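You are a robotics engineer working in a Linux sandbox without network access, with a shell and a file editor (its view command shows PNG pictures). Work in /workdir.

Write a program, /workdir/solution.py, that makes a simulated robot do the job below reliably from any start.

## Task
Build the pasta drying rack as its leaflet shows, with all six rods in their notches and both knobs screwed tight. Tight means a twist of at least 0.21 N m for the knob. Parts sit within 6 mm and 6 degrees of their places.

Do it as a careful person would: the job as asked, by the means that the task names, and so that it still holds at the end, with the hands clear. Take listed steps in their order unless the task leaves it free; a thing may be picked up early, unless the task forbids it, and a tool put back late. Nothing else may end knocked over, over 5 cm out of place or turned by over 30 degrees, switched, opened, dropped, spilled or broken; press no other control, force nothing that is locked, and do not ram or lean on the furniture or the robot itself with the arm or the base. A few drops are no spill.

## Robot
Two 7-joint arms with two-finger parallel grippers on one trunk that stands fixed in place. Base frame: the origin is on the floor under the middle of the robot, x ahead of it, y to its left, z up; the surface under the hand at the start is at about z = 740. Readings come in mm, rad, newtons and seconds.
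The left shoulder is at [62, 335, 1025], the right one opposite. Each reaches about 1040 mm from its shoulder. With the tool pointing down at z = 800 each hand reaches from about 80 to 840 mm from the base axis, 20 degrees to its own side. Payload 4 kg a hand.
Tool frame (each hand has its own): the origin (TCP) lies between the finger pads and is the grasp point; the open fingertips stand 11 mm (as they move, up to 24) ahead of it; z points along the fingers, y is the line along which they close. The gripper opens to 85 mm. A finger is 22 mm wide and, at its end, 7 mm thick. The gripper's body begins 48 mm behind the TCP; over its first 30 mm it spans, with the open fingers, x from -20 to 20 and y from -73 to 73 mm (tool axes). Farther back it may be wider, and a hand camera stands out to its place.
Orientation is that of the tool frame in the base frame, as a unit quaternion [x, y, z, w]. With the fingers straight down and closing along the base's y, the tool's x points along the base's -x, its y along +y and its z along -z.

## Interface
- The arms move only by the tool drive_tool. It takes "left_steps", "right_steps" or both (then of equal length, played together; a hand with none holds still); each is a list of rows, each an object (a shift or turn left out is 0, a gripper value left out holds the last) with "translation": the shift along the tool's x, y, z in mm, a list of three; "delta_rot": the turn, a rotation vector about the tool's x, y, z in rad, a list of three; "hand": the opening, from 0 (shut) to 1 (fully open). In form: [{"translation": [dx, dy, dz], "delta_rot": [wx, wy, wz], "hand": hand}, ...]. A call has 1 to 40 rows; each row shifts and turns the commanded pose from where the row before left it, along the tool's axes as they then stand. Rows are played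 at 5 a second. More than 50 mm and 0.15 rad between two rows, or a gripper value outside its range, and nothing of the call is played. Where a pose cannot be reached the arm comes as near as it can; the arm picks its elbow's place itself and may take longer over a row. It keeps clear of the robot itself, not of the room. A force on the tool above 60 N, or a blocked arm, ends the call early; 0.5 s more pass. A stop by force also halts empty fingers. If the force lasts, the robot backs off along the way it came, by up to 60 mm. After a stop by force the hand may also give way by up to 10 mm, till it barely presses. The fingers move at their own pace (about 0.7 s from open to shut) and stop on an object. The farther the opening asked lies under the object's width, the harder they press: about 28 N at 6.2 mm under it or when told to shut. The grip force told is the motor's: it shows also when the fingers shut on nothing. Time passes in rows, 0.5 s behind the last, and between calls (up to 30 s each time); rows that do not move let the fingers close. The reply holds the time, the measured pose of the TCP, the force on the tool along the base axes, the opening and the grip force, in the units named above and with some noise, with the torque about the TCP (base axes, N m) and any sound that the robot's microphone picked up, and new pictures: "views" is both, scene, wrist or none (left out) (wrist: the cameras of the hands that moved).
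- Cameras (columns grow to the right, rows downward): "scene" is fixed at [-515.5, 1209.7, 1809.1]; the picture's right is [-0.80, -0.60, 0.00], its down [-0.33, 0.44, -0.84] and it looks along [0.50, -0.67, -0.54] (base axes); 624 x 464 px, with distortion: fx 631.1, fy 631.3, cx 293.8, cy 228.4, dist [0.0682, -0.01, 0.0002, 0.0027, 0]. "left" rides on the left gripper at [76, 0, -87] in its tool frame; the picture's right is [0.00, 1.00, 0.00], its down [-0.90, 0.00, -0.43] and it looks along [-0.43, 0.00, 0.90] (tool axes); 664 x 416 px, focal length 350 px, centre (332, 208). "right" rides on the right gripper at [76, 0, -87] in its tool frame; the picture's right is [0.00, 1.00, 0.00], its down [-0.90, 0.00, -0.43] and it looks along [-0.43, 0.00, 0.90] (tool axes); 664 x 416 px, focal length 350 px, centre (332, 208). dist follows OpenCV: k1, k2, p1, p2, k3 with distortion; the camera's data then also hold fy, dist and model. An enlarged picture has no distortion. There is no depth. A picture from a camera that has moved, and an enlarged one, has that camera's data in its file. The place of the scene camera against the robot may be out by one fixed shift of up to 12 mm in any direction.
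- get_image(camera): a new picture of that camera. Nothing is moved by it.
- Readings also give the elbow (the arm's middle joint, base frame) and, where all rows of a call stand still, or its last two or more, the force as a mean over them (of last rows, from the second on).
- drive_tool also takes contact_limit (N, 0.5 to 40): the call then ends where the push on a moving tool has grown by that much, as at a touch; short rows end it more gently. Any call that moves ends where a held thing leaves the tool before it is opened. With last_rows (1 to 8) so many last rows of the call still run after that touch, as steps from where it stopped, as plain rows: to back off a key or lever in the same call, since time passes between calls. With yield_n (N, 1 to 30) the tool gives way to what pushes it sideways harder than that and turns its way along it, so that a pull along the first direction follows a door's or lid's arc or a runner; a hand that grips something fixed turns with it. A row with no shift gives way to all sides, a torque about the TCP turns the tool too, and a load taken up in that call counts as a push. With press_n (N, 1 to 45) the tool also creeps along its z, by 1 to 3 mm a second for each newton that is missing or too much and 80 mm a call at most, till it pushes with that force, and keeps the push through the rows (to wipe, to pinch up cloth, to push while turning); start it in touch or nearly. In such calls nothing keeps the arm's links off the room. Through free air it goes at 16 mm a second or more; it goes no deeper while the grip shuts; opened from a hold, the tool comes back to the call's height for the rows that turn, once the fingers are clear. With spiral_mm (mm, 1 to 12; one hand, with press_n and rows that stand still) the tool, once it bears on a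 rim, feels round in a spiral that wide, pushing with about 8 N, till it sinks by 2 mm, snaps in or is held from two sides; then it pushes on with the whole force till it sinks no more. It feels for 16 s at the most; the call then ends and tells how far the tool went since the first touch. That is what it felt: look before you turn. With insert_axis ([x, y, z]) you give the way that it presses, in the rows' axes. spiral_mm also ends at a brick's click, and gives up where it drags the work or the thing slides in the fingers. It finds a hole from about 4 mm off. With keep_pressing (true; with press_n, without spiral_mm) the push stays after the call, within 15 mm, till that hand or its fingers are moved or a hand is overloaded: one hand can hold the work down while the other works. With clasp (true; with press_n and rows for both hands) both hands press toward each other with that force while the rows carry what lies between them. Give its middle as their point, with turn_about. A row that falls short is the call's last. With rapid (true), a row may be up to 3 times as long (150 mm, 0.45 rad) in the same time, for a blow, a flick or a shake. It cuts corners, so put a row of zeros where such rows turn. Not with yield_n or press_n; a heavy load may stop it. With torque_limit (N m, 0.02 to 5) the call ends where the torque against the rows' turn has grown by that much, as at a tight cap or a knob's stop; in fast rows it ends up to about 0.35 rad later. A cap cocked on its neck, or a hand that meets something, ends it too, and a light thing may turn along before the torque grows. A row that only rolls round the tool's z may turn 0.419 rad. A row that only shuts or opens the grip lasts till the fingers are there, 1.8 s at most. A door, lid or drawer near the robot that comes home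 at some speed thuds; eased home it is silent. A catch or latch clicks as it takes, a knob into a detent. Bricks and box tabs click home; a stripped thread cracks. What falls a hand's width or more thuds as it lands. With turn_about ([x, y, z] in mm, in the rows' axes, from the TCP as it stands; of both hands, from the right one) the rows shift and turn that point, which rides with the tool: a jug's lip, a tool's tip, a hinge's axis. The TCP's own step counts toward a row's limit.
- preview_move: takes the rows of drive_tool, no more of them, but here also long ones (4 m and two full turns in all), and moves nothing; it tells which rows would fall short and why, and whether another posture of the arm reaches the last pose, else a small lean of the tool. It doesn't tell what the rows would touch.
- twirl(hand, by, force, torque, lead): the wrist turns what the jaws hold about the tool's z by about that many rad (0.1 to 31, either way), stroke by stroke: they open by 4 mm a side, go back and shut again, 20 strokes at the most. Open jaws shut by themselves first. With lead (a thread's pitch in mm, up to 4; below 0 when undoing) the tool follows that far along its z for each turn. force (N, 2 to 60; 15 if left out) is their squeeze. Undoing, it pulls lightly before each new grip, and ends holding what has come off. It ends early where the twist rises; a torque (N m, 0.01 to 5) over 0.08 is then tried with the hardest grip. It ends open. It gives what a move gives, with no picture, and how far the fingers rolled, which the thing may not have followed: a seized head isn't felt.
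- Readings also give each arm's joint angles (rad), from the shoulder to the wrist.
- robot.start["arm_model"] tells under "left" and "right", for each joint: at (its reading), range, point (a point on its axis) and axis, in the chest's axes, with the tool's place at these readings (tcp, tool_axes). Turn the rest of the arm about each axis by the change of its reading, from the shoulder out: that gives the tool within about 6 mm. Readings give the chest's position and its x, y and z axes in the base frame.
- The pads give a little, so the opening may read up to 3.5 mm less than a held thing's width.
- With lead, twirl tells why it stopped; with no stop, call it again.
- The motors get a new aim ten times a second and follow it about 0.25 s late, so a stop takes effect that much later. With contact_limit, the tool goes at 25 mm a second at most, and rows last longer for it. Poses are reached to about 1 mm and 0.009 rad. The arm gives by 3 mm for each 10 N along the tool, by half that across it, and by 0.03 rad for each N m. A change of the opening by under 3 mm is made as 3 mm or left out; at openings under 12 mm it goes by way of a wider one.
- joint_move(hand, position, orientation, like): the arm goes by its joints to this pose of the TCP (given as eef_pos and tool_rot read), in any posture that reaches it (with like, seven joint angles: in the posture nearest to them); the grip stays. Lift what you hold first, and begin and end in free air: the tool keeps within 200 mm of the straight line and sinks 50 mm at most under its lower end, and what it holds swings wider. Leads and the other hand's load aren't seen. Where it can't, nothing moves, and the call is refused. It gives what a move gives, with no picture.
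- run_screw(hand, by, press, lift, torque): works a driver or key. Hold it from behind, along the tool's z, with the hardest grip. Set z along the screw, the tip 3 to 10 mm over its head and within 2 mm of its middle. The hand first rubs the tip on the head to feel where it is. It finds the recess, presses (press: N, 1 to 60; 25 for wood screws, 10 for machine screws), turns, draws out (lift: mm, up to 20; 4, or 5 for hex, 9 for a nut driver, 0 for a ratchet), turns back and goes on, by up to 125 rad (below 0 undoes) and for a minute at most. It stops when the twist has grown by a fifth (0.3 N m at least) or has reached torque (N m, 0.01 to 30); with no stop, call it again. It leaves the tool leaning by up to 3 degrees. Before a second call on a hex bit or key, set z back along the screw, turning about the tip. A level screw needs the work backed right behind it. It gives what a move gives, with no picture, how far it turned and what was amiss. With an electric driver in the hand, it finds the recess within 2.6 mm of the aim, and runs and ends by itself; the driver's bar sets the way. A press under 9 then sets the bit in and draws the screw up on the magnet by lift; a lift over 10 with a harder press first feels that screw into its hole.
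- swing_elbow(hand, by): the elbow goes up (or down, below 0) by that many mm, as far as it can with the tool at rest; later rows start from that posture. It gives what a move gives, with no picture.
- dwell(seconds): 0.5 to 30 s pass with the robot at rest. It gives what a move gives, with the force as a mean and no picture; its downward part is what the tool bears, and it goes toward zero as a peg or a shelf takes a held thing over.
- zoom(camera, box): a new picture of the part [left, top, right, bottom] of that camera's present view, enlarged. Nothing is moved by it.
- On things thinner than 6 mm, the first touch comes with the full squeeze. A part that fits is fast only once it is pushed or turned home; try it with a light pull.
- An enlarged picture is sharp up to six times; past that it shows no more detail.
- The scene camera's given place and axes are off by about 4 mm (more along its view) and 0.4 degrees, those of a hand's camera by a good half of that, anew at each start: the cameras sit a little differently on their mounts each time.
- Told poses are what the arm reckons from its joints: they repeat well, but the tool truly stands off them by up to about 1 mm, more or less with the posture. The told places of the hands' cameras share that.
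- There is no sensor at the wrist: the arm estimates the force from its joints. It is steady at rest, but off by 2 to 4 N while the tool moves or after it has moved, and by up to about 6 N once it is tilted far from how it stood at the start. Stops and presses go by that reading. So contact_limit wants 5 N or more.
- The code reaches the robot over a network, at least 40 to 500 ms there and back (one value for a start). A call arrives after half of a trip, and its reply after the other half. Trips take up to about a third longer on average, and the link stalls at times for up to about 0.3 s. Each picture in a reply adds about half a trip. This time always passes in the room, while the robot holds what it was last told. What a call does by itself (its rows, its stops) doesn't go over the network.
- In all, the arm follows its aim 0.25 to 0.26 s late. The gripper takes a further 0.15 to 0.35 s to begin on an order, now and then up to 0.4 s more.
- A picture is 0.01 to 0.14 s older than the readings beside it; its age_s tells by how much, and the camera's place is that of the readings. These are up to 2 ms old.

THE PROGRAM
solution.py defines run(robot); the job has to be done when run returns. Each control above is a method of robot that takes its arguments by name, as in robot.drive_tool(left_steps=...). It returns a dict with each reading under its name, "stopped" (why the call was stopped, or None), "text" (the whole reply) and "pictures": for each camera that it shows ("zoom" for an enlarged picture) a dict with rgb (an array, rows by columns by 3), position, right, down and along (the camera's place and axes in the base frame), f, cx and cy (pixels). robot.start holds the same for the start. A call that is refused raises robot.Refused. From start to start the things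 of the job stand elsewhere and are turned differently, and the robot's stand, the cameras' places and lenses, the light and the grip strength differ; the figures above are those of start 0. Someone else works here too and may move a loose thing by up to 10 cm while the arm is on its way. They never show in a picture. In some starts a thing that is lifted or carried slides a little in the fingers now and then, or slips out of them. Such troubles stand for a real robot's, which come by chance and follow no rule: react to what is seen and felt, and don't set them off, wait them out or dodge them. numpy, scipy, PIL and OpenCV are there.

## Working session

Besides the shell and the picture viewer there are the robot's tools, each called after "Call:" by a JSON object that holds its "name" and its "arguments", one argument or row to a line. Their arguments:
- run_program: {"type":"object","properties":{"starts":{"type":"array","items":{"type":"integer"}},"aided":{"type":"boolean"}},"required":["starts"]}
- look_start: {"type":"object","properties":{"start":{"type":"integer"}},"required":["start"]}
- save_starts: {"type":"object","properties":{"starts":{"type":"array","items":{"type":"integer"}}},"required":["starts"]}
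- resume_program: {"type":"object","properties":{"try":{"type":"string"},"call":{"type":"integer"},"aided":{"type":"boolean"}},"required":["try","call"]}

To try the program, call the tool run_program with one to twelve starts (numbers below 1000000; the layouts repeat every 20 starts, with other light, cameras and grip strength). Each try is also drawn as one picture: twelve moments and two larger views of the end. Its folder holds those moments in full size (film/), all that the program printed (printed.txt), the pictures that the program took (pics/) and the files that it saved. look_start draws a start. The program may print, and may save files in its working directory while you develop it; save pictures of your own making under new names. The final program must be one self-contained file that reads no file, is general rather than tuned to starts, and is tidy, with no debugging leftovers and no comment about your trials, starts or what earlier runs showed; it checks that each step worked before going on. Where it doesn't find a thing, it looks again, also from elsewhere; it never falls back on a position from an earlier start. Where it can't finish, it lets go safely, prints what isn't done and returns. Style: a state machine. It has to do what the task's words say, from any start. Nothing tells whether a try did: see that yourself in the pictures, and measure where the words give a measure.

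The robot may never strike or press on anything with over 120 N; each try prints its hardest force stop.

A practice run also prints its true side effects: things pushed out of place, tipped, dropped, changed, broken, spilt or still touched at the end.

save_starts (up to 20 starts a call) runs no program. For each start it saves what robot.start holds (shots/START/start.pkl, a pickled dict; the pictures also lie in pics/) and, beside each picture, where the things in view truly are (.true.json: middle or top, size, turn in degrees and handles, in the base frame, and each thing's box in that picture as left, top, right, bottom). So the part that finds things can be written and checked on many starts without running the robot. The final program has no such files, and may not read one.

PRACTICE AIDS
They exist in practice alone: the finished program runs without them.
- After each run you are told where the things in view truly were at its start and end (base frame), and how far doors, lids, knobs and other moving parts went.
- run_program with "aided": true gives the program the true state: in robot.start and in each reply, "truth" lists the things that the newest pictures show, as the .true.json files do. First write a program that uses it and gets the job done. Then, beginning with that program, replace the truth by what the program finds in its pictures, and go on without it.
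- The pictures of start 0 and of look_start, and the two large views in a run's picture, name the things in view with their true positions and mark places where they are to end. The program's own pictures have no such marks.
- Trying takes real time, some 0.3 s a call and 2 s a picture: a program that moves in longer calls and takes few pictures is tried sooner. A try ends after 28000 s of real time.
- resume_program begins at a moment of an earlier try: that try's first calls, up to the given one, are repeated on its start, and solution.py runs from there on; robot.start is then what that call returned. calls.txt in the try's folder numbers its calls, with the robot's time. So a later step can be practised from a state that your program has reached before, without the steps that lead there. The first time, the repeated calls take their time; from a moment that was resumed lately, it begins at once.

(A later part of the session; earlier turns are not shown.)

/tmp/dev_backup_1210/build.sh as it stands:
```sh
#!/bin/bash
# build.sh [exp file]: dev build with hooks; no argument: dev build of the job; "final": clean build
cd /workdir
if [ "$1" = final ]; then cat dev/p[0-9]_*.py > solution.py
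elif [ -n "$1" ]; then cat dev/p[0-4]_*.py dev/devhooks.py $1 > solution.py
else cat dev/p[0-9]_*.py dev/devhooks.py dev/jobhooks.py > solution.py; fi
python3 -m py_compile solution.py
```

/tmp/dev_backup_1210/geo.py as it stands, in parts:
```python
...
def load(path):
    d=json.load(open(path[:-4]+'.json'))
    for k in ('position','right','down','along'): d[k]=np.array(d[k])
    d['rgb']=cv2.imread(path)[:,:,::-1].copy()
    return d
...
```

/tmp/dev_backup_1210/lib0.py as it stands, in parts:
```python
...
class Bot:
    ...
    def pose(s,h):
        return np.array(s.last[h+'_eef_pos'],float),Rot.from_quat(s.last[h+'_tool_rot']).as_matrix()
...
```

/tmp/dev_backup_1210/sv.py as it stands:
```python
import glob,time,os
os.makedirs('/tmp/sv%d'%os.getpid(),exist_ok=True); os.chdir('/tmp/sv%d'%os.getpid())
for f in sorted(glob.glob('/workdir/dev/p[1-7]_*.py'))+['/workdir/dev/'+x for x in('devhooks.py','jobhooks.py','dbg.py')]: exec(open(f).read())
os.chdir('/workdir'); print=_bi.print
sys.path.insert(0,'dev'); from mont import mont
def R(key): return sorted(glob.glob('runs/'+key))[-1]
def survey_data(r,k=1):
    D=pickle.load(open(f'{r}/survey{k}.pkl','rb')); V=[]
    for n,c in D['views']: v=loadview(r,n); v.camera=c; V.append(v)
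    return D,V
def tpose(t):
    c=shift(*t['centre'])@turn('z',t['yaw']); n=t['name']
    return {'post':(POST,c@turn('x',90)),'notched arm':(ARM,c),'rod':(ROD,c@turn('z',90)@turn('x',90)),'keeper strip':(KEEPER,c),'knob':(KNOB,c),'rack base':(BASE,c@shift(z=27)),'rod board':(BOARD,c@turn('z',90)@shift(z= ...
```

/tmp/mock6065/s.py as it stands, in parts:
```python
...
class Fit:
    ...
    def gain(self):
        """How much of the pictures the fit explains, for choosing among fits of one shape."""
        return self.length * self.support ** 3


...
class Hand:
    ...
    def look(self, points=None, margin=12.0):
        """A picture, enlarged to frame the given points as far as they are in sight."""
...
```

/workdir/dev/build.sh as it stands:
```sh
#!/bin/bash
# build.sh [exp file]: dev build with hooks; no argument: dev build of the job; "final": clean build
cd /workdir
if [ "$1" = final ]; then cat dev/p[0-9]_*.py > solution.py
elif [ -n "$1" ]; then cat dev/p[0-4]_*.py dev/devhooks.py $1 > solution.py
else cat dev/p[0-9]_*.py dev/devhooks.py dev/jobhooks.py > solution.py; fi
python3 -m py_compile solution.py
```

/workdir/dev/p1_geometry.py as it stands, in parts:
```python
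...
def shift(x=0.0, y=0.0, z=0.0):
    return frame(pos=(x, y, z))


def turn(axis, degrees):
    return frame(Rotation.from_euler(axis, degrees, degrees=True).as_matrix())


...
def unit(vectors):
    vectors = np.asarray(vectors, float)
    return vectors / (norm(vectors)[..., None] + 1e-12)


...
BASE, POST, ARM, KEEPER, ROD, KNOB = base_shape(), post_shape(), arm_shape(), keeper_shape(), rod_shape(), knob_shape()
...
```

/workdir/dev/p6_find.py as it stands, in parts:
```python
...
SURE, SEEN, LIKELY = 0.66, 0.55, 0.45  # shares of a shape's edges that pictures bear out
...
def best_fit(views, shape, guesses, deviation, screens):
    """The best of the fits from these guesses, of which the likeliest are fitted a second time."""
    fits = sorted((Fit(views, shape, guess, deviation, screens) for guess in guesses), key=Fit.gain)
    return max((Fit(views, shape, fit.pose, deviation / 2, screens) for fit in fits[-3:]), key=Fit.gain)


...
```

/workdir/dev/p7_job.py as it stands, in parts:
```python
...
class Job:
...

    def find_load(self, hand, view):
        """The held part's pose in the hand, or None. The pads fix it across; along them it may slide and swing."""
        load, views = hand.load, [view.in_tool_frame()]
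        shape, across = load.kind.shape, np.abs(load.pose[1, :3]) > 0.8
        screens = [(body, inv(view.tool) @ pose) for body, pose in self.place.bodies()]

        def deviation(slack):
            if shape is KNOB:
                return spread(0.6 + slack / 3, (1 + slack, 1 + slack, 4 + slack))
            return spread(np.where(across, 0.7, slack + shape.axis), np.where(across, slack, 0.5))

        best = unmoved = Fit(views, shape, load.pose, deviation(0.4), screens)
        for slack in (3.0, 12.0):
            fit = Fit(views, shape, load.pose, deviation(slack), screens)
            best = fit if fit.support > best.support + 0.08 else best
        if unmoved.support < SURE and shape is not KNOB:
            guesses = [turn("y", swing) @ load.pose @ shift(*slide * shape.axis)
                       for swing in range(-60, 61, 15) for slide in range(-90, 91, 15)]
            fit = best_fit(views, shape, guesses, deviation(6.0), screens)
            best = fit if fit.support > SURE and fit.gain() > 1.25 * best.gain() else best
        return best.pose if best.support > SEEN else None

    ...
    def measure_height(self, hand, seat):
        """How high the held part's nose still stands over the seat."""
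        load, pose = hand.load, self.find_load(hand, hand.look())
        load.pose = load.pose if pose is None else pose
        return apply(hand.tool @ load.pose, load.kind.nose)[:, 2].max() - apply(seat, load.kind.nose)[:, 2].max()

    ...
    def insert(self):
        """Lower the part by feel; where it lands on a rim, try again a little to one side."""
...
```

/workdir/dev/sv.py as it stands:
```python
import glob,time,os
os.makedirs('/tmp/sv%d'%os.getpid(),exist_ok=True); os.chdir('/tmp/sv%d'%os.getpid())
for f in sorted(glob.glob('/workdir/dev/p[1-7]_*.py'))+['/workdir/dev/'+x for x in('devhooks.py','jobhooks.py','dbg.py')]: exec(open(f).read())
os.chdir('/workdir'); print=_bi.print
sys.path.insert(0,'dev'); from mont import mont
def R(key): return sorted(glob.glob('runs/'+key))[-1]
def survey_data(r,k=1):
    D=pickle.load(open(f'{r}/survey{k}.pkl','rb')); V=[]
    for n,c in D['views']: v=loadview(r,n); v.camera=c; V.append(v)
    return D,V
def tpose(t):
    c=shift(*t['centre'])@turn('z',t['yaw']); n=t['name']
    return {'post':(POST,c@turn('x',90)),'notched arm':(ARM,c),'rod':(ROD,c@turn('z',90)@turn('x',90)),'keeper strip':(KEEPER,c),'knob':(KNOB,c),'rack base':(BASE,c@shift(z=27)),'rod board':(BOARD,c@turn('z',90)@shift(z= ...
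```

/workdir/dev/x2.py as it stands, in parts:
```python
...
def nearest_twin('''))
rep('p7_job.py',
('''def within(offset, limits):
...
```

```bash
cd /workdir; cat dev/p2_vision.py; cat dev/t20.py
```

```text
# ----------------------------------------------------------------------------
# Fitting a shape to the edges in pictures
# ----------------------------------------------------------------------------

class View:
    """One picture of a hand's camera, with the poses of the camera and the tool."""

    def __init__(self, picture, camera, tool, width, load=None):
        self.rgb = picture["rgb"]
        self.screens = [(finger_shape(width), tool)] + ([(load.kind.shape, tool @ load.pose)] if load else [])
        self.focal, self.centre = picture["f"], np.array([picture["cx"], picture["cy"]])
        self.camera, self.tool, self.width = camera, tool, width
        self.size = np.array(self.rgb.shape[1::-1])
        self.smooth = cv2.GaussianBlur(self.rgb.astype(np.float32), (0, 0), 0.7) + 20

    def tones(self):
        """How warm and how light each pixel is, against the table's wood, which fills much of a wide picture."""
        red, green, blue = cv2.split(np.log(self.smooth - 12))
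        free = slice(int(0.6 * self.size[1]))
        return np.dstack([red - blue - np.percentile((red - blue)[free], 80), green - np.median(green[free])])

    def in_tool_frame(self):
        """The same picture for finding what the hand holds."""
        view = copy.copy(self)
        view.camera, view.tool, view.screens = inv(self.tool) @ self.camera, LEVEL, [(self.screens[0][0], LEVEL)]
        return view

    def project(self, points):
        """Pixels and depths of points of the base frame."""
        local = apply(inv(self.camera), points)
        depth = np.maximum(local[..., 2], 1e-3)
        return self.centre + self.focal * local[..., :2] / depth[..., None], depth

    def sample(self, image, pixels):
        grid = (pixels - 0.5).astype(np.float32).reshape(len(pixels), -1, 2)
        values = cv2.remap(image, grid, None, cv2.INTER_LINEAR, borderMode=cv2.BORDER_REPLICATE)
        return values.reshape(pixels.shape[:-1] + image.shape[2:])

    def sees(self, points, screens=()):
        """Which points lie in the picture, hidden by neither the hand nor the screens (shape, pose)?"""
        pixels, depth = self.project(points)
        seen = (depth > 30) & (pixels > 3).all(-1) & (pixels < self.size - 3).all(-1)
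        for shape, pose in [*self.screens, *screens]:
            seen[seen] = ~hidden(shape, pose, self.camera[:3, 3], points[seen])
        return seen


class Traces:
    """Edge strength across each visible piece of edge of a shape, and how the piece moves with the pose."""

    STEP = 0.75

    def __init__(self, view, shape, pose, reach, screens=()):
        eye = view.camera[:3, 3]
        pixel = norm(eye - pose[:3, 3]) / view.focal
        local, direction, length = edge_points(shape, apply(inv(pose), eye), max(4.0, 5 * pixel))
        keep = view.sees(apply(pose, local), [(shape, pose), *screens])
        if shape is ROD:  # Its flanks are shaded, so that from afar it looks thinner than it is.
            local[:, :2] *= 1 - np.clip(pixel - 0.5, 0, 1) / 6
        pixels, depth = view.project(apply(pose, local))
        tangent = view.project(apply(pose, local + direction * length[:, None]))[0] - pixels
        keep &= norm(tangent) * depth / view.focal > 0.3 * length
        self.count = keep.sum()
        if self.count == 0:
            return
        local, pixels, tangent = local[keep], pixels[keep], tangent[keep]
        self.scale = depth[keep] / view.focal
        self.weight = norm(tangent) * self.scale / 4.0
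        normal = unit(tangent)[:, ::-1] * (1, -1)
        self.half = int(np.clip(reach / np.median(self.scale) / self.STEP, 5, 110)) + 2
        across = np.arange(-self.half, self.half + 1) * self.STEP
        along = np.linspace(-0.4, 0.4, 5)
        grid = (pixels[:, None, None] + across[None, :, None, None] * normal[:, None, None]
                + along[None, None, :, None] * tangent[:, None, None])
        profile = view.sample(view.smooth, grid).mean(2)
        slope = gaussian_filter1d(profile, 0.9, axis=1, order=1, mode="nearest") / self.STEP
        self.find_peaks(norm(slope), norm(slope / profile)[:, 1:-1])
        offset = (pixels - view.centre) / view.focal
        self.push = np.c_[normal, -(normal * offset).sum(1)] @ view.camera[:3, :3].T
        own = self.push @ pose[:3, :3]
        self.jacobian = np.c_[own, np.cross(local, own)]

    def find_peaks(self, slope, contrast, keep=5):
        left, mid, right = slope[:, :-2], slope[:, 1:-1], slope[:, 2:]
        peak = (mid > left) & (mid >= right)
        strength = np.where(peak, contrast ** 2 / (contrast ** 2 + EDGE_SLOPE ** 2) + 0.3 * np.minimum(contrast, 0.3), 0)
        place = np.arange(1 - self.half, self.half) + 0.5 * (left - right) / np.minimum(left - 2 * mid + right, -1e-9)
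        best = np.argsort(-strength, 1)[:, :keep + self.half // 12]
        self.strength = np.take_along_axis(strength, best, 1)
        self.place = np.take_along_axis(np.where(peak, place, 0), best, 1) * self.STEP * self.scale[:, None]
        self.strength, self.place = self.strength.astype(np.float32), self.place.astype(np.float32)


EDGE_SLOPE = 0.045


class Evidence:
    """The traces of one shape in several views, taken together."""

    def __init__(self, views, shape, pose, reach, screens=()):
        self.traces = [Traces(view, shape, pose, reach, screens) for view in views]
        found = [trace for trace in self.traces if trace.count]
        self.count = sum(trace.count for trace in found)
        if not found:
            return
        most = max(trace.place.shape[1] for trace in found)
        for name in ("place", "strength"):
            setattr(self, name, np.vstack([np.pad(getattr(t, name), ((0, 0), (0, most - t.place.shape[1])))
                                           for t in found]))
        for name in ("weight", "scale", "jacobian"):
            setattr(self, name, np.concatenate([getattr(trace, name) for trace in found]))

    def match(self, moved, slack):
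        """Where the picture's edge is for each piece (mm across it), and how surely."""
        width = np.hypot(slack, 0.6 * self.scale)
        belief = self.strength * np.exp(-0.5 * ((self.place - moved[:, None]) / width[:, None]) ** 2)
        total = belief.sum(1) + 1e-9
        return (belief * self.place).sum(1) / total, total / (total + 0.25), belief.max(1)

    def search(self, deviation, reach):
        """The best change of the pose, by sampling ever more closely around the best changes so far."""
        motion = (self.jacobian * deviation).astype(np.float32)
        say = self.weight * rarity(self.jacobian, self.weight, deviation)
        power, axes = np.linalg.eigh(motion.T @ (motion * say[:, None]) / say.sum())
        power = np.maximum(power, 1e-6)
        finest = max(0.35, 0.45 * np.median(self.scale))
        widths = np.geomspace(max(finest, 0.3 * np.sqrt(power[-1])), finest, 4)
        chance = np.random.default_rng(0)
        samples = np.vstack([np.zeros(6), chance.normal(size=(1500, 6))])
        for width in widths:
            bins = np.arange(-2 * reach, 2 * reach, width / 2, dtype=np.float32)
            blur = np.hypot(width, 0.4 * self.scale).astype(np.float32)[:, None, None]
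            table = (self.strength[:, :, None] * np.exp(-0.5 * ((self.place[:, :, None] - bins) / blur) ** 2)).max(1)
            index = np.clip((motion @ samples.T.astype(np.float32) - bins[0]) * (2 / width) + 0.5, 0, len(bins) - 1)
            score = say @ np.take_along_axis(table, index.astype(int), 1) * (1 - 0.008 * norm(samples) ** 2)
            best = samples[np.argsort(-score)[:30]]
            steps = chance.normal(size=(25, 30, 6)) * np.minimum(0.6 * width / np.sqrt(power), 0.6) @ axes.T
            samples = np.vstack([best, *(best + steps)])
        return deviation * best[0], finest


def rarity(jacobian, weight, deviation):
    """More say for the few pieces of edge, such as the ends of a bar, that alone fix some direction."""
    motion = jacobian * deviation
    normal = motion.T @ (motion * weight[:, None]) / weight.sum() + 0.02 * np.eye(6)
    lever = (motion @ np.linalg.inv(normal) * motion).sum(1)
    return np.clip(lever / max(np.median(lever), 1e-9), 1, 5)


class Fit:
    """The pose of a shape that agrees best with the views, given a guess and its deviation."""

    def __init__(self, views, shape, guess, deviation, screens=()):
        self.shape, self.pose, self.support, self.length = shape, guess, 0.0, 0.0
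        sway = np.cross(np.diag(shape.extent), deviation[3:]).ravel()
        reach = float(np.clip(1.35 * norm(np.r_[deviation[:3], sway]), 2.0, 24.0))
        for stage in range(3):
            evidence = Evidence(views, shape, self.pose, reach if stage == 0 else 2.0, screens)
            if evidence.count < 8:
                return
            step, slack = evidence.search(deviation, reach) if stage == 0 else (np.zeros(6), 0.6 / stage)
            drift = untwist(inv(guess) @ self.pose)
            for width in np.geomspace(max(slack, 0.25) * 1.3, 0.25, 6):
                target, belief, best = evidence.match(evidence.jacobian @ step, width)
                weight = evidence.weight * belief / (0.5 ** 2 + evidence.scale ** 2)
                self.information = evidence.jacobian.T @ (evidence.jacobian * weight[:, None])
                step = np.linalg.solve(self.information + np.diag(deviation ** -2.0),
                                       evidence.jacobian.T @ (weight * target) - drift / deviation ** 2)
            self.pose = self.pose @ twist(step)
        best = evidence.match(evidence.jacobian @ step, 0.4)[2]
        say = evidence.weight * np.sqrt(rarity(evidence.jacobian, evidence.weight, spread(1.0, 0.6)))
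        self.support = min(np.average(np.minimum(best, 1), weights=each) for each in (say, evidence.weight))
        self.length = 4.0 * evidence.weight.sum()

    def merit(self):
        """The support, counting for less where little of the shape is in sight."""
        return self.support * min(self.length / self.shape.extent.max() / 4, 1)

    def gain(self):
        """How much of the pictures the fit explains, for choosing among fits of one shape."""
        return self.length * self.support ** 3
exec(open('dev/sv.py').read())
VERBOSE[0]=False
from types import SimpleNamespace as NS
ims=[]
for r in sorted(glob.glob('runs/020_*')+glob.glob('runs/018_*')):
    F=[f for f in loadfits(r) if f[7]]; seen=set()
    for ns,name,g,dev,pose,scr,sup,inhand in F:
        if ns[0] in seen: continue
        seen.add(ns[0])
        if sup>0.72: continue
        v=loadview(r,ns[0]); kind=[K for K in KINDS if K.shape is SH[name]][0]
        me=NS(place=NS(bodies=lambda:[(SH[a],v.tool@b) for a,b in scr]))
        t=time.time(); p=Job.find_load(me,NS(load=Part(kind,g)),v)
        print(r[-2:],ns,name,'tight sup %.2f'%sup,None if p is None else np.round(untwist(inv(g)@p)*[1,1,1,57,57,57],1),'%.1fs'%(time.time()-t),flush=True)
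        if p is None or not within(gap(g,p),(3,3)): ims.append((r[-2:]+':%d'%ns[0],overlay(v,[(kind.shape,v.tool@(g if p is None else p))])))
mont([i[1] for i in ims],'dev/m1.png',3,0.66,[i[0] for i in ims])
```

```bash
cd /workdir; cat dev/t21.py; cat dev/sv.py; cat dev/jobhooks.py
```

```text
exec(open('dev/sv.py').read())
VERBOSE[0]=False
r=R('020*52'); f=[f for f in loadfits(r) if f[7] and f[0]==[35]][0]
v=loadview(r,35); g=f[2]; views=[v.in_tool_frame()]; shape=ARM
across=np.abs(g[1,:3])>0.8; dev=spread(np.where(across, 0.7, 6 + shape.axis), np.where(across, 6, 0.5))
res=[]
for swing in range(-90,91,10):
    for slide in range(-100,101,10):
        q=Fit(views,shape,turn('y',swing)@g@shift(*slide*shape.axis),dev); res.append((q.gain(),q.support,q.length,swing,slide,q.pose))
res.sort(key=lambda a:-a[0])
for a in res[:10]: print(np.round(a[:5],2),show(a[5]))
mont([overlay(v,[(ARM,v.tool@a[5])]) for a in res[:2]],'dev/m1.png',2,1,[0,1])
import glob,time,os
os.makedirs('/tmp/sv%d'%os.getpid(),exist_ok=True); os.chdir('/tmp/sv%d'%os.getpid())
for f in sorted(glob.glob('/workdir/dev/p[1-7]_*.py'))+['/workdir/dev/'+x for x in('devhooks.py','jobhooks.py','dbg.py')]: exec(open(f).read())
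os.chdir('/workdir'); print=_bi.print
sys.path.insert(0,'dev'); from mont import mont
def R(key): return sorted(glob.glob('runs/'+key))[-1]
def survey_data(r,k=1):
    D=pickle.load(open(f'{r}/survey{k}.pkl','rb')); V=[]
    for n,c in D['views']: v=loadview(r,n); v.camera=c; V.append(v)
    return D,V
def tpose(t):
    c=shift(*t['centre'])@turn('z',t['yaw']); n=t['name']
    return {'post':(POST,c@turn('x',90)),'notched arm':(ARM,c),'rod':(ROD,c@turn('z',90)@turn('x',90)),'keeper strip':(KEEPER,c),'knob':(KNOB,c),'rack base':(BASE,c@shift(z=27)),'rod board':(BOARD,c@turn('z',90)@shift(z=-3)),'post board':(BOARD,c@turn('z',90)@shift(z=-3))}.get(n)


_calls=[0]
class _Spy:
    def __init__(self,robot): self._r=robot; self.truth=list(robot.start.get('truth',[]))
    def __getattr__(self,name):
        f=getattr(self._r,name)
        if name in('start','Refused'): return f
        def g(**k):
            _calls[0]+=1; r=f(**k)
            if r.get('truth'):
                for t in r['truth']:
                    self.truth=[o for o in self.truth if not(o['name']==t['name'] and norm(np.subtract(o['centre'],t['centre']))<8)]+[t]
            return r
        return g
def _state(job):
    for h in getattr(job,'place',job).hands: h.reply=None
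    import io
    class Pk(_pk.Pickler):
        def persistent_id(s,o):
            if o is job.robot: return ('robot',)
            if isinstance(o,Kind): return ('kind',KINDS.index(o))
            if isinstance(o,Grasp) and any(o in k.grasps for k in KINDS): return ('grasp',)+[(i,k.grasps.index(o)) for i,k in enumerate(KINDS) if o in k.grasps][0]
            if isinstance(o,View): return ('none',)
            if isinstance(o,Shape) and o in _SH.values(): return ('shape',[k for k in _SH if _SH[k] is o][0])
            if isinstance(o,type) and o.__name__ in _CL: return ('class',o.__name__)
    b=io.BytesIO(); Pk(b).dump(job); return b.getvalue()
_SH={k:v for k,v in globals().items() if isinstance(v,Shape)}
_CL={c.__name__:c for c in (Shape,Job,Workplace,Finder,Hand,Kinematics,Part,Slot,Tray,Plan,Access,Grasp)}
def _restore(data,robot):
    import io
    class Up(_pk.Unpickler):
        def persistent_load(s,p):
            return {'robot':lambda:robot,'kind':lambda:KINDS[p[1]],'grasp':lambda:KINDS[p[1]].grasps[p[2]],'none':lambda:None,'shape':lambda:_SH[p[1]],'class':lambda:_CL[p[1]]}[p[0]]()
    return Up(io.BytesIO(data)).load()
def _wrap(name):
    f=getattr(Job,name)
    def g(self):
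        p=self.plan
        log('STATE',name,'call',_calls[0],*([p.part.kind.name,p.pick.hand.side,'tilt %d/%d'%tuple(angle((a.pose@a.pose[:0].sum() if 0 else a.pose@a.grasp.tool)[:3,2],-UP) for a in(p.pick,p.put)),show(p.part.pose),'->',show(p.put.pose)] if name=='approach' else []))
        open('s%04d_%s.pkl'%(_calls[0],name),'wb').write(_state(self))
        return f(self)
    setattr(Job,name,g)
for _s in State:
    if hasattr(Job,_s.name.lower()): _wrap(_s.name.lower())
def _truth_trays(T,W):
    out=[Tray(shift(*t['centre'][:2],750)@turn('z',t['yaw']+90),CRADLES if 'rod' in t['name'] else RIM) for t in T if 'board' in t['name']]
    if not any(t.fence is RIM for t in out):
        p=min([p for p in W.loose if p.kind is POSTS],key=lambda p:p.pose[1,3]).pose
        out.append(Tray(shift(*p[:2,3],750)@turn('z',heading(p[:3,2]))@shift(-27,100),RIM))
    if not any(t.fence is CRADLES for t in out):
        p=max([p for p in W.loose if p.kind is KEEPERS],key=lambda p:p.pose[0,3]).pose
        out.append(Tray(shift(*p[:2,3],750)@turn('z',heading(p[:3,0]*np.sign(p[0,0])))@shift(-133.3,0),CRADLES))
    return out
def _truth_survey(self):
    W=self.place; views=self.overview(); T=W.robot.truth; W.loose=[]
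    for t in T:
        c=shift(*t['centre'])@turn('z',t['yaw']); n=t['name']
        if n=='rack base': W.base=shift(*t['centre'][:2],794)@turn('z',t['yaw'])
        elif 'leaflet' in n: W.leaflet=shift(*t['centre'][:2],740)@turn('z',t['yaw'])@shift(0,-96,0)@turn('x',-29)
        elif n=='post': W.loose.append(Part(POSTS,c@turn('x',90)))
        elif n=='notched arm': W.loose.append(Part(ARMS,c))
        elif n=='rod': W.loose.append(Part(RODS,c@turn('z',90)@turn('x',90)))
        elif n=='keeper strip': W.loose.append(Part(KEEPERS,c))
        elif n=='knob': W.loose.append(Part(KNOBS,c if t['tilt']<60 else c@turn('y',90)@turn('z',22.5),sure=False))
    W.trays=_truth_trays(T,W)
    if W.leaflet is None: W.leaflet=shift(790,120,740)@turn('z',-85)@shift(0,-96,0)@turn('x',-29)
    for h in list(self.uncalibrated): self.calibrate(h)
def _quiet(f):
    def g(*a,**k):
        v=VERBOSE[0]; VERBOSE[0]=False
        try: return f(*a,**k)
        finally: VERBOSE[0]=v
    return g
_bf=_quiet(best_fit)
def best_fit(views,shape,guesses,deviation,screens):
    f=_bf(views,shape,guesses,deviation,screens)
    if VERBOSE[0]:
        ns=[getattr(v,'n',0) for v in views]; g=min(guesses,key=lambda g:sum(gap(g,f.pose)))
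        log('   best',shape.name,ns,show(f.pose),'d',sh6(untwist(inv(g)@f.pose)),'sup %.2f len %d'%(f.support,f.length))
        _pk.dump((ns,shape.name,g,deviation,f.pose,[(s.name,p) for s,p in screens],f.support,False),_fits); _fits.flush()
    return f
find_bars=_quiet(find_bars)
_fp=Finder.find_parts
def _fp2(self,views):
    W=self.place; t=_tm.process_time()
    _pk.dump(dict(views=[(v.n,v.camera) for v in views],truth=W.robot.truth,state=_state(W)),open('survey%d.pkl'%self.surveys,'wb'))
    _fp(self,views)
    log('FOUND %.0fs'%(_tm.process_time()-t),len(W.built),'built;',len(W.trays),'trays; base',show(W.base))
    for p in W.loose:
        e=[norm(p.pose[:3,3]-t['centre']) for t in W.robot.truth if t['name']==p.kind.name]
        log('     ',p.kind.name,show(p.pose),'err %.0f'%min(e) if e else '')
    if SURVEY_ONLY: raise SystemExit
Finder.find_parts=_fp2
SURVEY_ONLY=False; RESUME=None; PRE=None
def run(robot):
    spy=_Spy(robot)
    if RESUME:
        import base64
        job=_restore(base64.b64decode(RESUME[2]),spy); _calls[0]=RESUME[0]
        r=spy.dwell(seconds=0.5)
        for h in job.place.hands: h.read(r)
        if PRE: PRE(job)
        log('resumed'); job.run(State[RESUME[1].upper()])
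    else:
        try: Job(spy).run()
        except SystemExit: pass
_mf=Workplace.misfit
def _mf2(self,slot,part):
    import sys
    m=_mf(self,slot,part); who=sys._getframe(1).f_code.co_name
    if who!='choose' or m[0]<15:
        T=sorted((t for t in getattr(self.robot,'truth',[]) if t['name']==part.kind.name),key=lambda t:norm(part.pose[:3,3]-t['centre']))
        log('## misfit',who,part.kind.name,np.round(m,1),part.pose[:3,3].round(1),*[(t['centre'],t['yaw'],t['tilt']) for t in T[:1]])
    return m
Workplace.misfit=_mf2
```

```bash
cd /workdir; cat dev/p3_arm.py; cat dev/mock.py
```

```text
# ----------------------------------------------------------------------------
# Arms: postures, clearances and moves
# ----------------------------------------------------------------------------

class Trouble(Exception):
    """A step did not go as planned."""


class Lost(Trouble):
    """A thing is not where it was last seen or held."""


class Blocked(Trouble):
    """There is no clear way to a pose."""


def about(axis, angles):
    """Rotation matrices about one axis for an array of angles."""
    return Rotation.from_rotvec(np.multiply.outer(angles, axis)).as_matrix()


class Kinematics:
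    """A seven-joint arm, taken as shoulder, elbow and wrist."""

    SWIVELS = np.radians(np.arange(-70, 71, 10))

    def __init__(self, model, chest):
        points, axes = apply(chest, model["point"]), np.array(model["axis"]) @ chest[:3, :3].T
        tool = chest @ frame(np.array(model["tool_axes"]).T, model["tcp"])
        for j in reversed(range(7)):
            back = shift(*points[j]) @ twist(np.r_[0, 0, 0, -axes[j] * model["at"][j]]) @ shift(*-points[j])
            points[j + 1:], axes[j + 1:] = apply(back, points[j + 1:]), axes[j + 1:] @ back[:3, :3].T
            tool = back @ tool
        self.points, self.axes, self.home = points, unit(axes), tool
        self.signs = np.sign(axes[:, 1] + axes[:, 2])
        self.low, self.high = np.array(model["range"]).T
        self.shoulder = np.r_[points[0, :2], points[1, 2]]
        self.upper, self.fore, self.wrist = np.diff([points[1, 2], points[3, 2], points[5, 2], tool[2, 3]])

    def forward(self, joints):
        """The elbow, the wrist and the tool's pose at these joint angles."""
        pose, places = np.eye(4), []
        for point, rot in zip(self.points, Rotation.from_rotvec(self.axes * joints[:, None]).as_matrix()):
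            places.append(apply(pose, point))
            pose = pose @ frame(rot, point - rot @ point)
        return places[3], places[5], pose @ self.home

    def solve(self, tool):
        """For each swivel of the elbow: joint angles, the elbow's place, and a strain (infinite if out of reach)."""
        count = len(self.SWIVELS)
        line = tool[:3, 3] - self.wrist * tool[:3, 2] - self.shoulder
        span, line = norm(line), unit(line)
        if not 260 < span < self.upper + self.fore - 9:
            return np.zeros((count, 7)), np.zeros((count, 3)), np.full(count, np.inf)
        lean = np.arccos((self.upper ** 2 + span ** 2 - self.fore ** 2) / (2 * self.upper * span))
        out = about(line, self.SWIVELS) @ unit(UP - line * line[2])
        upper = np.cos(lean) * line + np.sin(lean) * out
        fore = unit(span * line - self.upper * upper)
        hinge = unit(np.cross(upper, fore))
        first = np.stack([np.cross(hinge, upper), hinge, upper], -1)
        second = np.stack([np.cross(hinge, fore), hinge, fore], -1)
        last = second.transpose(0, 2, 1) @ tool[:3, :3] @ self.home[:3, :3].T
        bend = np.arccos((upper * fore).sum(1))
        joints = np.c_[self.euler(first), bend, self.euler(last)] * self.signs
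        room = np.minimum(joints - self.low, self.high - joints)
        strain = (np.maximum(0.55 - room, 0) ** 2).sum(1) * 8 + 0.8 * self.SWIVELS ** 2
        strain += 8 * np.maximum(0.5 - joints[:, 5], 0) ** 2 + 8 * np.maximum(0.3 - joints[:, 1], 0) ** 2
        strain += 0.1 * joints[:, 4] ** 2
        return joints, self.shoulder + self.upper * upper, np.where(room.min(1) > 0.07, strain, np.inf)

    def runs_straight(self, start, end):
        """Does the tool keep near the straight line while the joints turn evenly from one posture to the other?"""
        path = np.array([self.forward(joints)[2][:3, 3] for joints in np.linspace(start, end, 9)])
        bow = norm(path[:, None] - np.linspace(path[0], path[-1], 30)).min(1).max()
        sag = min(path[0, 2], path[-1, 2]) - path[:, 2].min()
        return bow < 70 and sag < 20 and np.abs(end - start).max() < 1.6

    @staticmethod
    def is_regular(joints):
        """Are shoulder, elbow and wrist all bent, so that a pose of the tool tells the posture?"""
        return np.abs(joints[[1, 3, 5]]).min() > 0.13

    @staticmethod
    def euler(rot):
        return np.c_[np.arctan2(rot[:, 1, 2], rot[:, 0, 2]), np.arccos(np.clip(rot[:, 2, 2], -1, 1)),
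                     np.arctan2(rot[:, 2, 1], -rot[:, 2, 0])]


def lattice(xs, ys, zs, radius):
    return [(x, y, z, radius) for x in xs for y in ys for z in zs]


@functools.cache
def hand_balls(width):
    """The gripper at this opening as balls (x, y, z, radius) in the tool's frame."""
    half, tip = width / 2, fingertip(width)
    knuckle = np.interp(width, (0, 85), (44, 60))
    balls = lattice((-7.5, 0, 7.5), (-half - 3.5, half + 3.5), tip - np.array([3.5, 10, 17, 24]), 3.5)
    balls += lattice((-4, 4), (-half - 10, half + 10), tip - np.array([8.5, 15, 23]), 3.5)
    balls += lattice((-6, 6), (-half - 8, half + 8), (tip - 32, tip - 42), 7)
    balls += lattice((-6, 6), (-(half + knuckle + 8) / 2, (half + knuckle + 8) / 2), (tip - 54,), 12)
    balls += lattice((-5, 5), (-knuckle, -24, 0, 24, knuckle), (-63, -78), 15)
    balls += lattice((0,), (0,), (-108, -135), 40) + lattice((0,), (0,), (-170, -210, -250), 44)
    balls += [(81, 0, -97, 21), (52, 0, -110, 12)] + lattice((68,), (-28, 0, 28), (-165,), 22)
    return np.array(balls)


@functools.cache
def part_balls(shape):
    """A part as a row of balls along its longest side, in its own frame."""
    radius = (shape.extent * (1 - shape.axis)).max()
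    steps = np.linspace(-1, 1, 15) * (shape.extent.max() - radius)
    return np.c_[np.outer(steps, shape.axis), np.full(15, radius)]


def placed(pose, balls):
    return np.c_[apply(pose, balls[:, :3]), balls[:, 3]]


def link_balls(shoulder, elbow, wrist):
    steps = np.linspace(0, 1, 7)[1:, None]
    centres = np.vstack([shoulder + steps * (elbow - shoulder), elbow + steps * (wrist - elbow)])
    return np.c_[centres, np.repeat([62.0, 54.0], 6)]


class Hand:
    """One arm with its gripper and camera."""

    def __init__(self, robot, side):
        self.robot, self.side = robot, side
        start = robot.start
        chest = frame(np.array(start["chest axes"]).T, start["chest position"])
        self.arm = Kinematics(start["arm_model"][side], chest)
        self.load, self.load_width = None, 0.0
        self.read(start)
        picture = start["pictures"][side]
        axes = Rotation.from_matrix(np.c_[picture["right"], picture["down"], picture["along"]]).as_matrix()
        self.mount = inv(self.tool) @ frame(axes, picture["position"])
        self.focal, self.size = picture["f"], np.array(picture["rgb"].shape[1::-1])

    def read(self, reply):
        side = self.side
        self.tool = frame(Rotation.from_quat(reply[side + "_tool_rot"]).as_matrix(), reply[side + "_eef_pos"])
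        self.joints = np.array(reply[side + "_joint angles"])
        self.width, self.squeeze = reply[side + "_grip_width"], reply[side + "_finger_force"]
        self.force = np.array(reply.get(side + "_mean force", reply[side + "_contact_force"]))
        self.stopped, self.text = reply["stopped"], reply["text"]
        self.still = False
        if self.load and self.width < self.load_width - 5:
            name, self.load = self.load.kind.name, None
            raise Lost(f"the {name} slipped out of the {side} hand")

    def play(self, rows, **options):
        """Play rows; a stop is expected only of a move with a limit."""
        for first in range(0, len(rows), 40):
            self.read(self.robot.drive_tool(**{self.side + "_steps": rows[first:first + 40]}, **options))
            if self.stopped and not options:
                raise Trouble(f"the {self.side} arm was stopped: {self.stopped}")
            if self.stopped:
                break

    def drive(self, goal, pace=30.0, **options):
        """Move the tool along a straight line, at pace mm a row."""
        six = untwist(inv(self.tool) @ goal)
        count = int(max(1, np.ceil(norm(six[:3]) / pace), np.ceil(norm(six[3:]) / 0.1)))
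        rows = [{"translation": (about(-six[3:], k / count) @ six[:3] / count).tolist(),
                 "delta_rot": (six[3:] / count).tolist()} for k in range(count)]
        self.play(rows, **options)

    def nudge(self, offset, pace=30.0, **options):
        """Shift the tool by an offset of the base frame."""
        self.drive(shift(*offset) @ self.tool, pace, **options)

    def rest(self):
        if not self.still:
            self.read(self.robot.dwell(seconds=0.5))
            self.still = True

    def descend(self, goal, points, way=UP, tolerance=0.3):
        """Come onto a pose against the given way until these points of the tool stand in line with their places.

        Each leg corrects the one before; as all run the same way, the joints' friction does not turn round.
        """
        for heights in ((12, 6, 0), (9, 6, 3, 0), (9, 6, 3, 0)):
            for height in heights:
                self.drive(shift(*height * way) @ goal, 15)
            if norm(np.cross(apply(self.tool, points) - apply(goal, points), way)).max() < tolerance:
                break
            tolerance *= 1.5

    def grip(self, width):
        if abs(width - self.width) > 0.5 or width == 0:
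            self.play([{"hand": float(np.clip(width / 85, 0, 1))}])

    def jump(self, goal, joints):
        """Go to the pose by the joints."""
        self.read(self.robot.joint_move(hand=self.side, position=goal[:3, 3].tolist(), like=joints.tolist(),
                                        orientation=Rotation.from_matrix(goal[:3, :3]).as_quat().tolist()))
        if self.stopped:
            raise Trouble(f"the {self.side} arm was stopped: {self.stopped}")

    def stride(self, joints, goal=None, splits=4):
        """Turn the joints evenly to a posture, in legs so short that the arm has no reason to take another way."""
        if splits == 0 or self.arm.runs_straight(self.joints, joints):
            try:
                return self.jump(self.arm.forward(joints)[2] if goal is None else goal, joints)
            except self.robot.Refused:
                if splits == 0:
                    raise
        middles = [self.joints + share * (joints - self.joints) for share in (0.5, 0.6, 0.4, 0.7, 0.3, 0.8, 0.2)]
        self.stride(max(middles, key=self.arm.is_regular), None, splits - 1)
        self.stride(joints, goal, splits - 1)

    def feel_in(self):
        """Let what bears on a rim feel its way down into the hole."""
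        self.play([{}], press_n=10, spiral_mm=4, insert_axis=(-self.tool[2, :3]).tolist())

    def twirl(self, by, torque, lead):
        """Turn what the fingers hold, stroke by stroke; did the twist rise to the torque?"""
        self.read(self.robot.twirl(hand=self.side, by=by, force=15, torque=torque, lead=lead))
        if self.stopped and "torque" not in self.stopped:
            raise Trouble(f"the {self.side} hand was stopped in turning: {self.stopped}")
        return bool(self.stopped)

    def look(self, points=None, margin=12.0):
        """A picture, enlarged to frame the given points as far as they are in sight."""
        self.rest()
        camera = self.tool @ self.mount
        if points is not None:
            local = apply(inv(camera), points)
            local = local[local[:, 2] > 30]
            pixels = np.clip(self.size / 2 + self.focal * local[:, :2] / local[:, 2:], 0, self.size)
            border = margin * self.focal / local[:, 2:]
            if len(local):
                lo, hi = (pixels - border).min(0), (pixels + border).max(0)
                size = self.size * np.clip(((np.minimum(hi, self.size) - np.maximum(lo, 0)) / self.size).max(), 0.25, 1)
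                corner = np.clip((lo + hi - size) / 2, 0, self.size - size)
                if size[0] < 0.9 * self.size[0]:
                    reply = self.robot.zoom(camera=self.side, box=np.rint(np.r_[corner, corner + size]).astype(int).tolist())
                    return View(reply["pictures"]["zoom"], camera, self.tool, self.width, self.load)
        return View(self.robot.get_image(camera=self.side)["pictures"][self.side], camera, self.tool, self.width, self.load)

    def viewpoint(self, target, reach, yaw, lean=0.0, bearing=0.0, row=0.45):
        """The tool's pose that shows the target at this height in the picture, from a camera that stands
        off the vertical by lean degrees toward the bearing."""
        own = self.mount[:3, :3] @ unit([0, (row - 0.5) * self.size[1], self.focal])
        rot = (turn("z", bearing) @ turn("y", lean) @ turn("z", yaw - bearing)
               @ turn("y", 180 - np.degrees(np.arctan2(own[0], own[2]))))
        return shift(*target) @ rot @ shift(*-(self.mount[:3, 3] + reach * own))


def calibrate(hand, views, shape, pose, deviation):
    """Correct the camera's mount from views of one thing from several sides; gives the thing's pose."""
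    first_mount, first_pose = hand.mount, pose
    prior = np.r_[spread(2.5, 0.3), deviation] ** -2.0
    for stage in range(4):
        normal, count = np.diag(prior), 0
        right = -prior * np.r_[untwist(inv(first_mount) @ hand.mount), untwist(inv(first_pose) @ pose)]
        for view in views:
            view.camera = view.tool @ hand.mount
            fit = Fit([view], shape, pose, spread(3.0, 1.0) if stage < 2 else spread(1.0, 0.4))
            if fit.support < 0.5:
                continue
            count += 1
            to_own = inv(pose) @ view.camera
            rot, lever = to_own[:3, :3], np.cross(np.eye(3), to_own[:3, 3])
            jacobian = np.c_[-np.block([[rot, lever @ rot], [np.zeros((3, 3)), rot]]), np.eye(6)]
            weight = np.linalg.inv(np.linalg.inv(fit.information + 1e-6 * np.eye(6)) + np.diag(spread(0.3, 0.1) ** 2))
            normal += jacobian.T @ weight @ jacobian
            right += jacobian.T @ weight @ untwist(inv(pose) @ fit.pose)
        if count < max(2, len(views) - 1):
            hand.mount = first_mount
            raise Lost(f"the {shape.name} is not where it was")
        step = np.linalg.solve(normal, right)
        hand.mount, pose = hand.mount @ twist(step[:6]), pose @ twist(step[6:])
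    return pose
# offline kinematic dry run: mock.py starts...
import sys,os,pickle,glob,time,numpy as np
sys.path.insert(0,'/workdir/dev'); from lay import things
src=''.join(open(f).read() for f in sorted(glob.glob('/workdir/dev/p[0-9]_*.py'))+['/workdir/dev/devhooks.py','/workdir/dev/jobhooks.py'])
d=f'/tmp/mock{os.getpid()}'; os.makedirs(d,exist_ok=True); os.chdir(d); open('s.py','w').write(src)
exec(compile(src,d+'/s.py','exec'))
class Fit:
    def __init__(s,views,shape,guess,dev,screens=()): s.pose=guess; s.support=1; s.length=500; s.information=np.eye(6); s.shape=shape
    def merit(s): return 1
    gain=merit
calibrate=lambda h,v,s,p,d:p
Finder.survey=_truth_survey
levelled=lambda v,f,s:f
refit=lambda v,p,s:Fit(v,p.kind.shape,p.pose,0)
def _insp(s,p):
    log('inspect',len(s.close_views(p.corners,220))); p.sure=True; return True
Finder.inspect=_insp
_JOB=[None]; _ji=Job.__init__
def _ji2(s,r): _ji(s,r); _JOB[0]=s
Job.__init__=_ji2
class Mock:
    class Refused(Exception): pass
    def __init__(s,n):
        s.start=pickle.load(open(f'/workdir/shots/{n}/start.pkl','rb')); s.start['truth']=things(n); s.t=0; s.calls=0; s.pics=0
        chest=frame(np.array(s.start['chest axes']).T,s.start['chest position'])
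        s.k={h:Kinematics(s.start['arm_model'][h],chest) for h in('left','right')}
        s.q={h:np.array(s.start[h+'_joint angles']) for h in s.k}; s.T={h:s.k[h].forward(s.q[h])[2] for h in s.k}; s.w={h:85 for h in s.k}
    def reply(s,**k):
        s.calls+=1; s.t+=0.3; r=dict(stopped=None,text='',clock=s.t,pictures={}); r.update(k)
        for h in s.k: r.update({h+'_tool_rot':Rotation.from_matrix(s.T[h][:3,:3]).as_quat(),h+'_eef_pos':s.T[h][:3,3],h+'_joint angles':s.q[h],h+'_grip_width':s.w[h],h+'_finger_force':0,h+'_contact_force':[0,0,0],h+'_torque':[0,0,0]})
        return r
    def dwell(s,seconds): s.t+=seconds; return s.reply()
    def joint_move(s,hand,position,orientation,like):
        s.t+=np.abs(s.q[hand]-like).max()/0.33+0.5; s.q[hand]=np.array(like); s.T[hand]=frame(Rotation.from_quat(orientation).as_matrix(),position); return s.reply()
    def drive_tool(s,left_steps=None,right_steps=None,**o):
        h='left' if left_steps else 'right'; rows=left_steps or right_steps; s.t+=0.5+0.2*len(rows)
        for r in rows:
            assert norm(r.get('translation',[0,0,0]))<=50
            s.T[h]=s.T[h]@twist(np.r_[r.get('translation',[0,0,0]),r.get('delta_rot',[0,0,0])])
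            if 'hand' in r: s.w[h]=r['hand']*85 or _JOB[0].plan.pick.grasp.width
            q,_,c=s.k[h].solve(s.T[h]); ch=np.where(np.isfinite(c),np.abs(q-s.q[h]).max(1),np.inf)
            if 'translation' not in r: pass
            elif ch.min()>0.6: _bi.print('  !! drive out of reach',h,show(s.T[h]),sys._getframe(5).f_code.co_name,sys._getframe(6).f_code.co_name)
            else: s.q[h]=q[np.argmin(ch)]
        return s.reply()
    def twirl(s,hand,by,**k): s.t+=30; s.w[hand]=45; return s.reply(stopped='torque')
    def get_image(s,camera): s.pics+=1; return s.reply(pictures=s.start['pictures'])
    def zoom(s,camera,box): s.pics+=1; return s.reply(pictures={'zoom':s.start['pictures'][camera]})
_pk.dump=lambda *a:None; _state=lambda j:b''
if os.environ.get('PATCH'): exec(open('/workdir/'+os.environ['PATCH']).read())
for n in map(int,sys.argv[1:]):
    m=Mock(n); t=time.time(); run(m); _bi.print(n,'sim %.0f s, calls %d, pics %d, real %.0f s, built %d'%(m.t,m.calls,m.pics,time.time()-t,len(_JOB[0].place.built)),d,flush=True)
```

```bash
cd /workdir; export OMP_NUM_THREADS=1; python3 - <<'E'
import sys; sys.path.insert(0,'dev'); from rep import *
rep('p7_job.py',
('''    def find_load(self, hand, view):
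        """The held part's pose in the hand, or None. The pads fix it across; along them it may slide and swing."""''',
'''    def find_load(self, hand, view, far=True):
        """The held part's pose in the hand, or None. The pads fix it across; along them it may slide and swing."""'''),
('''        if unmoved.support < SURE and shape is not KNOB:
            guesses = [turn("y", swing) @ load.pose @ shift(*slide * shape.axis)
                       for swing in range(-60, 61, 15) for slide in range(-90, 91, 15)]
            fit = best_fit(views, shape, guesses, deviation(6.0), screens)
            best = fit if fit.support > SURE and fit.gain() > 1.25 * best.gain() else best
''','''        if far and unmoved.support < SURE and shape is not KNOB:
            guesses = [turn("y", swing) @ load.pose @ shift(*slide * shape.axis)
                       for swing in range(-45, 46, 15) for slide in range(-90, 91, 15)]
            fit = best_fit(views, shape, guesses, deviation(6.0), screens)
            end_on = abs(unit(views[0].camera[:3, 3]) @ fit.pose[:3, :3] @ shape.axis) > 0.93
            best = fit if fit.support > SURE and fit.gain() > 1.25 * best.gain() and not end_on else best
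'''),
('self.find_load(hand, hand.look())\n        load.pose = load.pose if','self.find_load(hand, hand.look(), far=False)\n        load.pose = load.pose if'))
E
sed -i "s/'%.1fs'%(time.time()-t),flush=True)/'%.1fs'%(time.time()-t),'cos %.2f'%abs(unit((inv(v.tool)@v.camera)[:3,3])@(g if p is None else p)[:3,:3]@kind.shape.axis),flush=True)/" dev/t20.py; time python3 dev/t20.py
```

```text
40 [22] post tight sup 0.39 [ 0.1  0.6 35.4  0.3 -0.  -0. ] 1.3s cos 0.01
40 [31] post tight sup 0.39 [  0.2  17.3  33.  -10.9   0.2   0.1] 1.3s cos 0.27
40 [128] rod tight sup 0.56 [ -0.3 -25.5  -3.6  26.7   0.1  -0. ] 1.6s cos 0.92
40 [129] rod tight sup 0.60 [  0.5 -17.   11.   10.4   0.1   0. ] 1.6s cos 0.91
40 [131] rod tight sup 0.68 [ 0.1  0.1  2.   0.2  0.  -0. ] 0.1s cos 0.92
41 [21] post tight sup 0.42 [  0.1 -15.7  32.4  10.8   0.   -0.1] 1.5s cos 0.26
41 [29] post tight sup 0.36 [-0.   0.3 34.7  0.6 -0.   0. ] 1.4s cos 0.04
41 [75] rod tight sup 0.16 None 1.6s cos 0.67
41 [76] rod tight sup 0.63 [ 0.   1.9  7.8  2.6  0.3 -0. ] 1.6s cos 0.70
42 [21] post tight sup 0.40 [ 0.  15.5 32.3 -9.9 -0.  -0.1] 1.4s cos 0.22
42 [29] post tight sup 0.34 [ 0.   1.  34.5  0.1 -0.  -0. ] 1.3s cos 0.05
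42 [108] rod tight sup 0.71 [-0.1 -0.  -0.1 -0.1  0.1  0. ] 0.1s cos 0.65
43 [21] post tight sup 0.42 [-0.1  0.3 35.7  0.3  0.1  0. ] 1.4s cos 0.03
43 [28] post tight sup 0.68 [-0.   0.   0.5 -0.   0.   0. ] 0.0s cos 0.06
43 [29] post tight sup 0.40 [ -0.4  32.3  27.5 -20.4  -0.2   0.2] 1.5s cos 0.41
44 [21] post tight sup 0.40 [ -0.1  17.1  34.3 -10.3  -0.1   0. ] 1.3s cos 0.15
44 [31] post tight sup 0.43 [  0.   17.5  33.8 -10.4  -0.   -0. ] 1.3s cos 0.15
45 [21] post tight sup 0.41 [ 0.2 17.3 34.7 -9.9  0.1 -0. ] 1.4s cos 0.16
45 [39] post tight sup 0.38 [ -0.   18.6  33.3 -10.8  -0.   -0. ] 1.3s cos 0.18
46 [21] post tight sup 0.42 [ 0.4  0.2 35.3 -0.3  0.1 -0. ] 1.3s cos 0.02
46 [41] post tight sup 0.45 [ -0.   15.8  34.3 -10.1  -0.1  -0. ] 1.4s cos 0.15
47 [21] post tight sup 0.48 [-0.  -0.4 35.   0.4 -0.1  0. ] 1.1s cos 0.06
47 [27] post tight sup 0.71 [-0.   0.4  5.4 -2.6  0.  -0. ] 1.2s cos 0.05
47 [31] post tight sup 0.71 [ 0.   0.1 -1.1  0.2 -0.1 -0. ] 0.0s cos 0.07
47 [33] post tight sup 0.66 [-0.   0.1 -1.2  0.2 -0.1  0. ] 0.0s cos 0.07
47 [36] post tight sup 0.45 [-0.2 -0.7 35.1  0.9 -0.1  0. ] 1.2s cos 0.05
50 [28] post tight sup 0.45 [ -0.1  -6.5 -69.3 -26.5  -0.2   0.1] 1.3s cos 0.39
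51 [142] knob tight sup 0.66 [-0.3 -0.1  0.1  0.3 -0.4  0.2] 0.1s cos 0.89
51 [160] knob tight sup 0.72 [ 0.2 -0.   0.  -0.2  0.1 -0.8] 0.1s cos 0.89
52 [35] arm tight sup 0.29 None 2.5s cos 0.65
52 [36] arm tight sup 0.30 None 2.6s cos 0.65
54 [18] post tight sup 0.70 [ 0.1  0.1  0.2  0.1 -0.1 -0. ] 0.0s cos 0.03
54 [19] post tight sup 0.67 [  0.   -0.5 -24.3   3.    0.4   0. ] 0.0s cos 0.08
55 [94] rod tight sup 0.69 [-0.  -0.1 -0.  -0.1 -0.1  0. ] 0.0s cos 0.65
real	0m37.246s
user	0m37.162s
sys	0m0.168s
```

```bash
cd /workdir; export OMP_NUM_THREADS=1; dev/build.sh; (timeout 550 python3 dev/mock.py 15 4 2>&1 | tail -8) & (timeout 550 python3 dev/mock.py 7 17 2>&1 | tail -8); wait
```

```text
1015 The rack is built and both knobs are tight.
15 sim 1015 s, calls 735, pics 154, real 14 s, built 14 /tmp/mock7095
1222 The rack is built and both knobs are tight.
4 sim 1222 s, calls 846, pics 167, real 65 s, built 14 /tmp/mock7095
1190 The rack is built and both knobs are tight.
7 sim 1190 s, calls 829, pics 165, real 57 s, built 14 /tmp/mock7096
1117 The rack is built and both knobs are tight.
17 sim 1117 s, calls 803, pics 163, real 30 s, built 14 /tmp/mock7096
```

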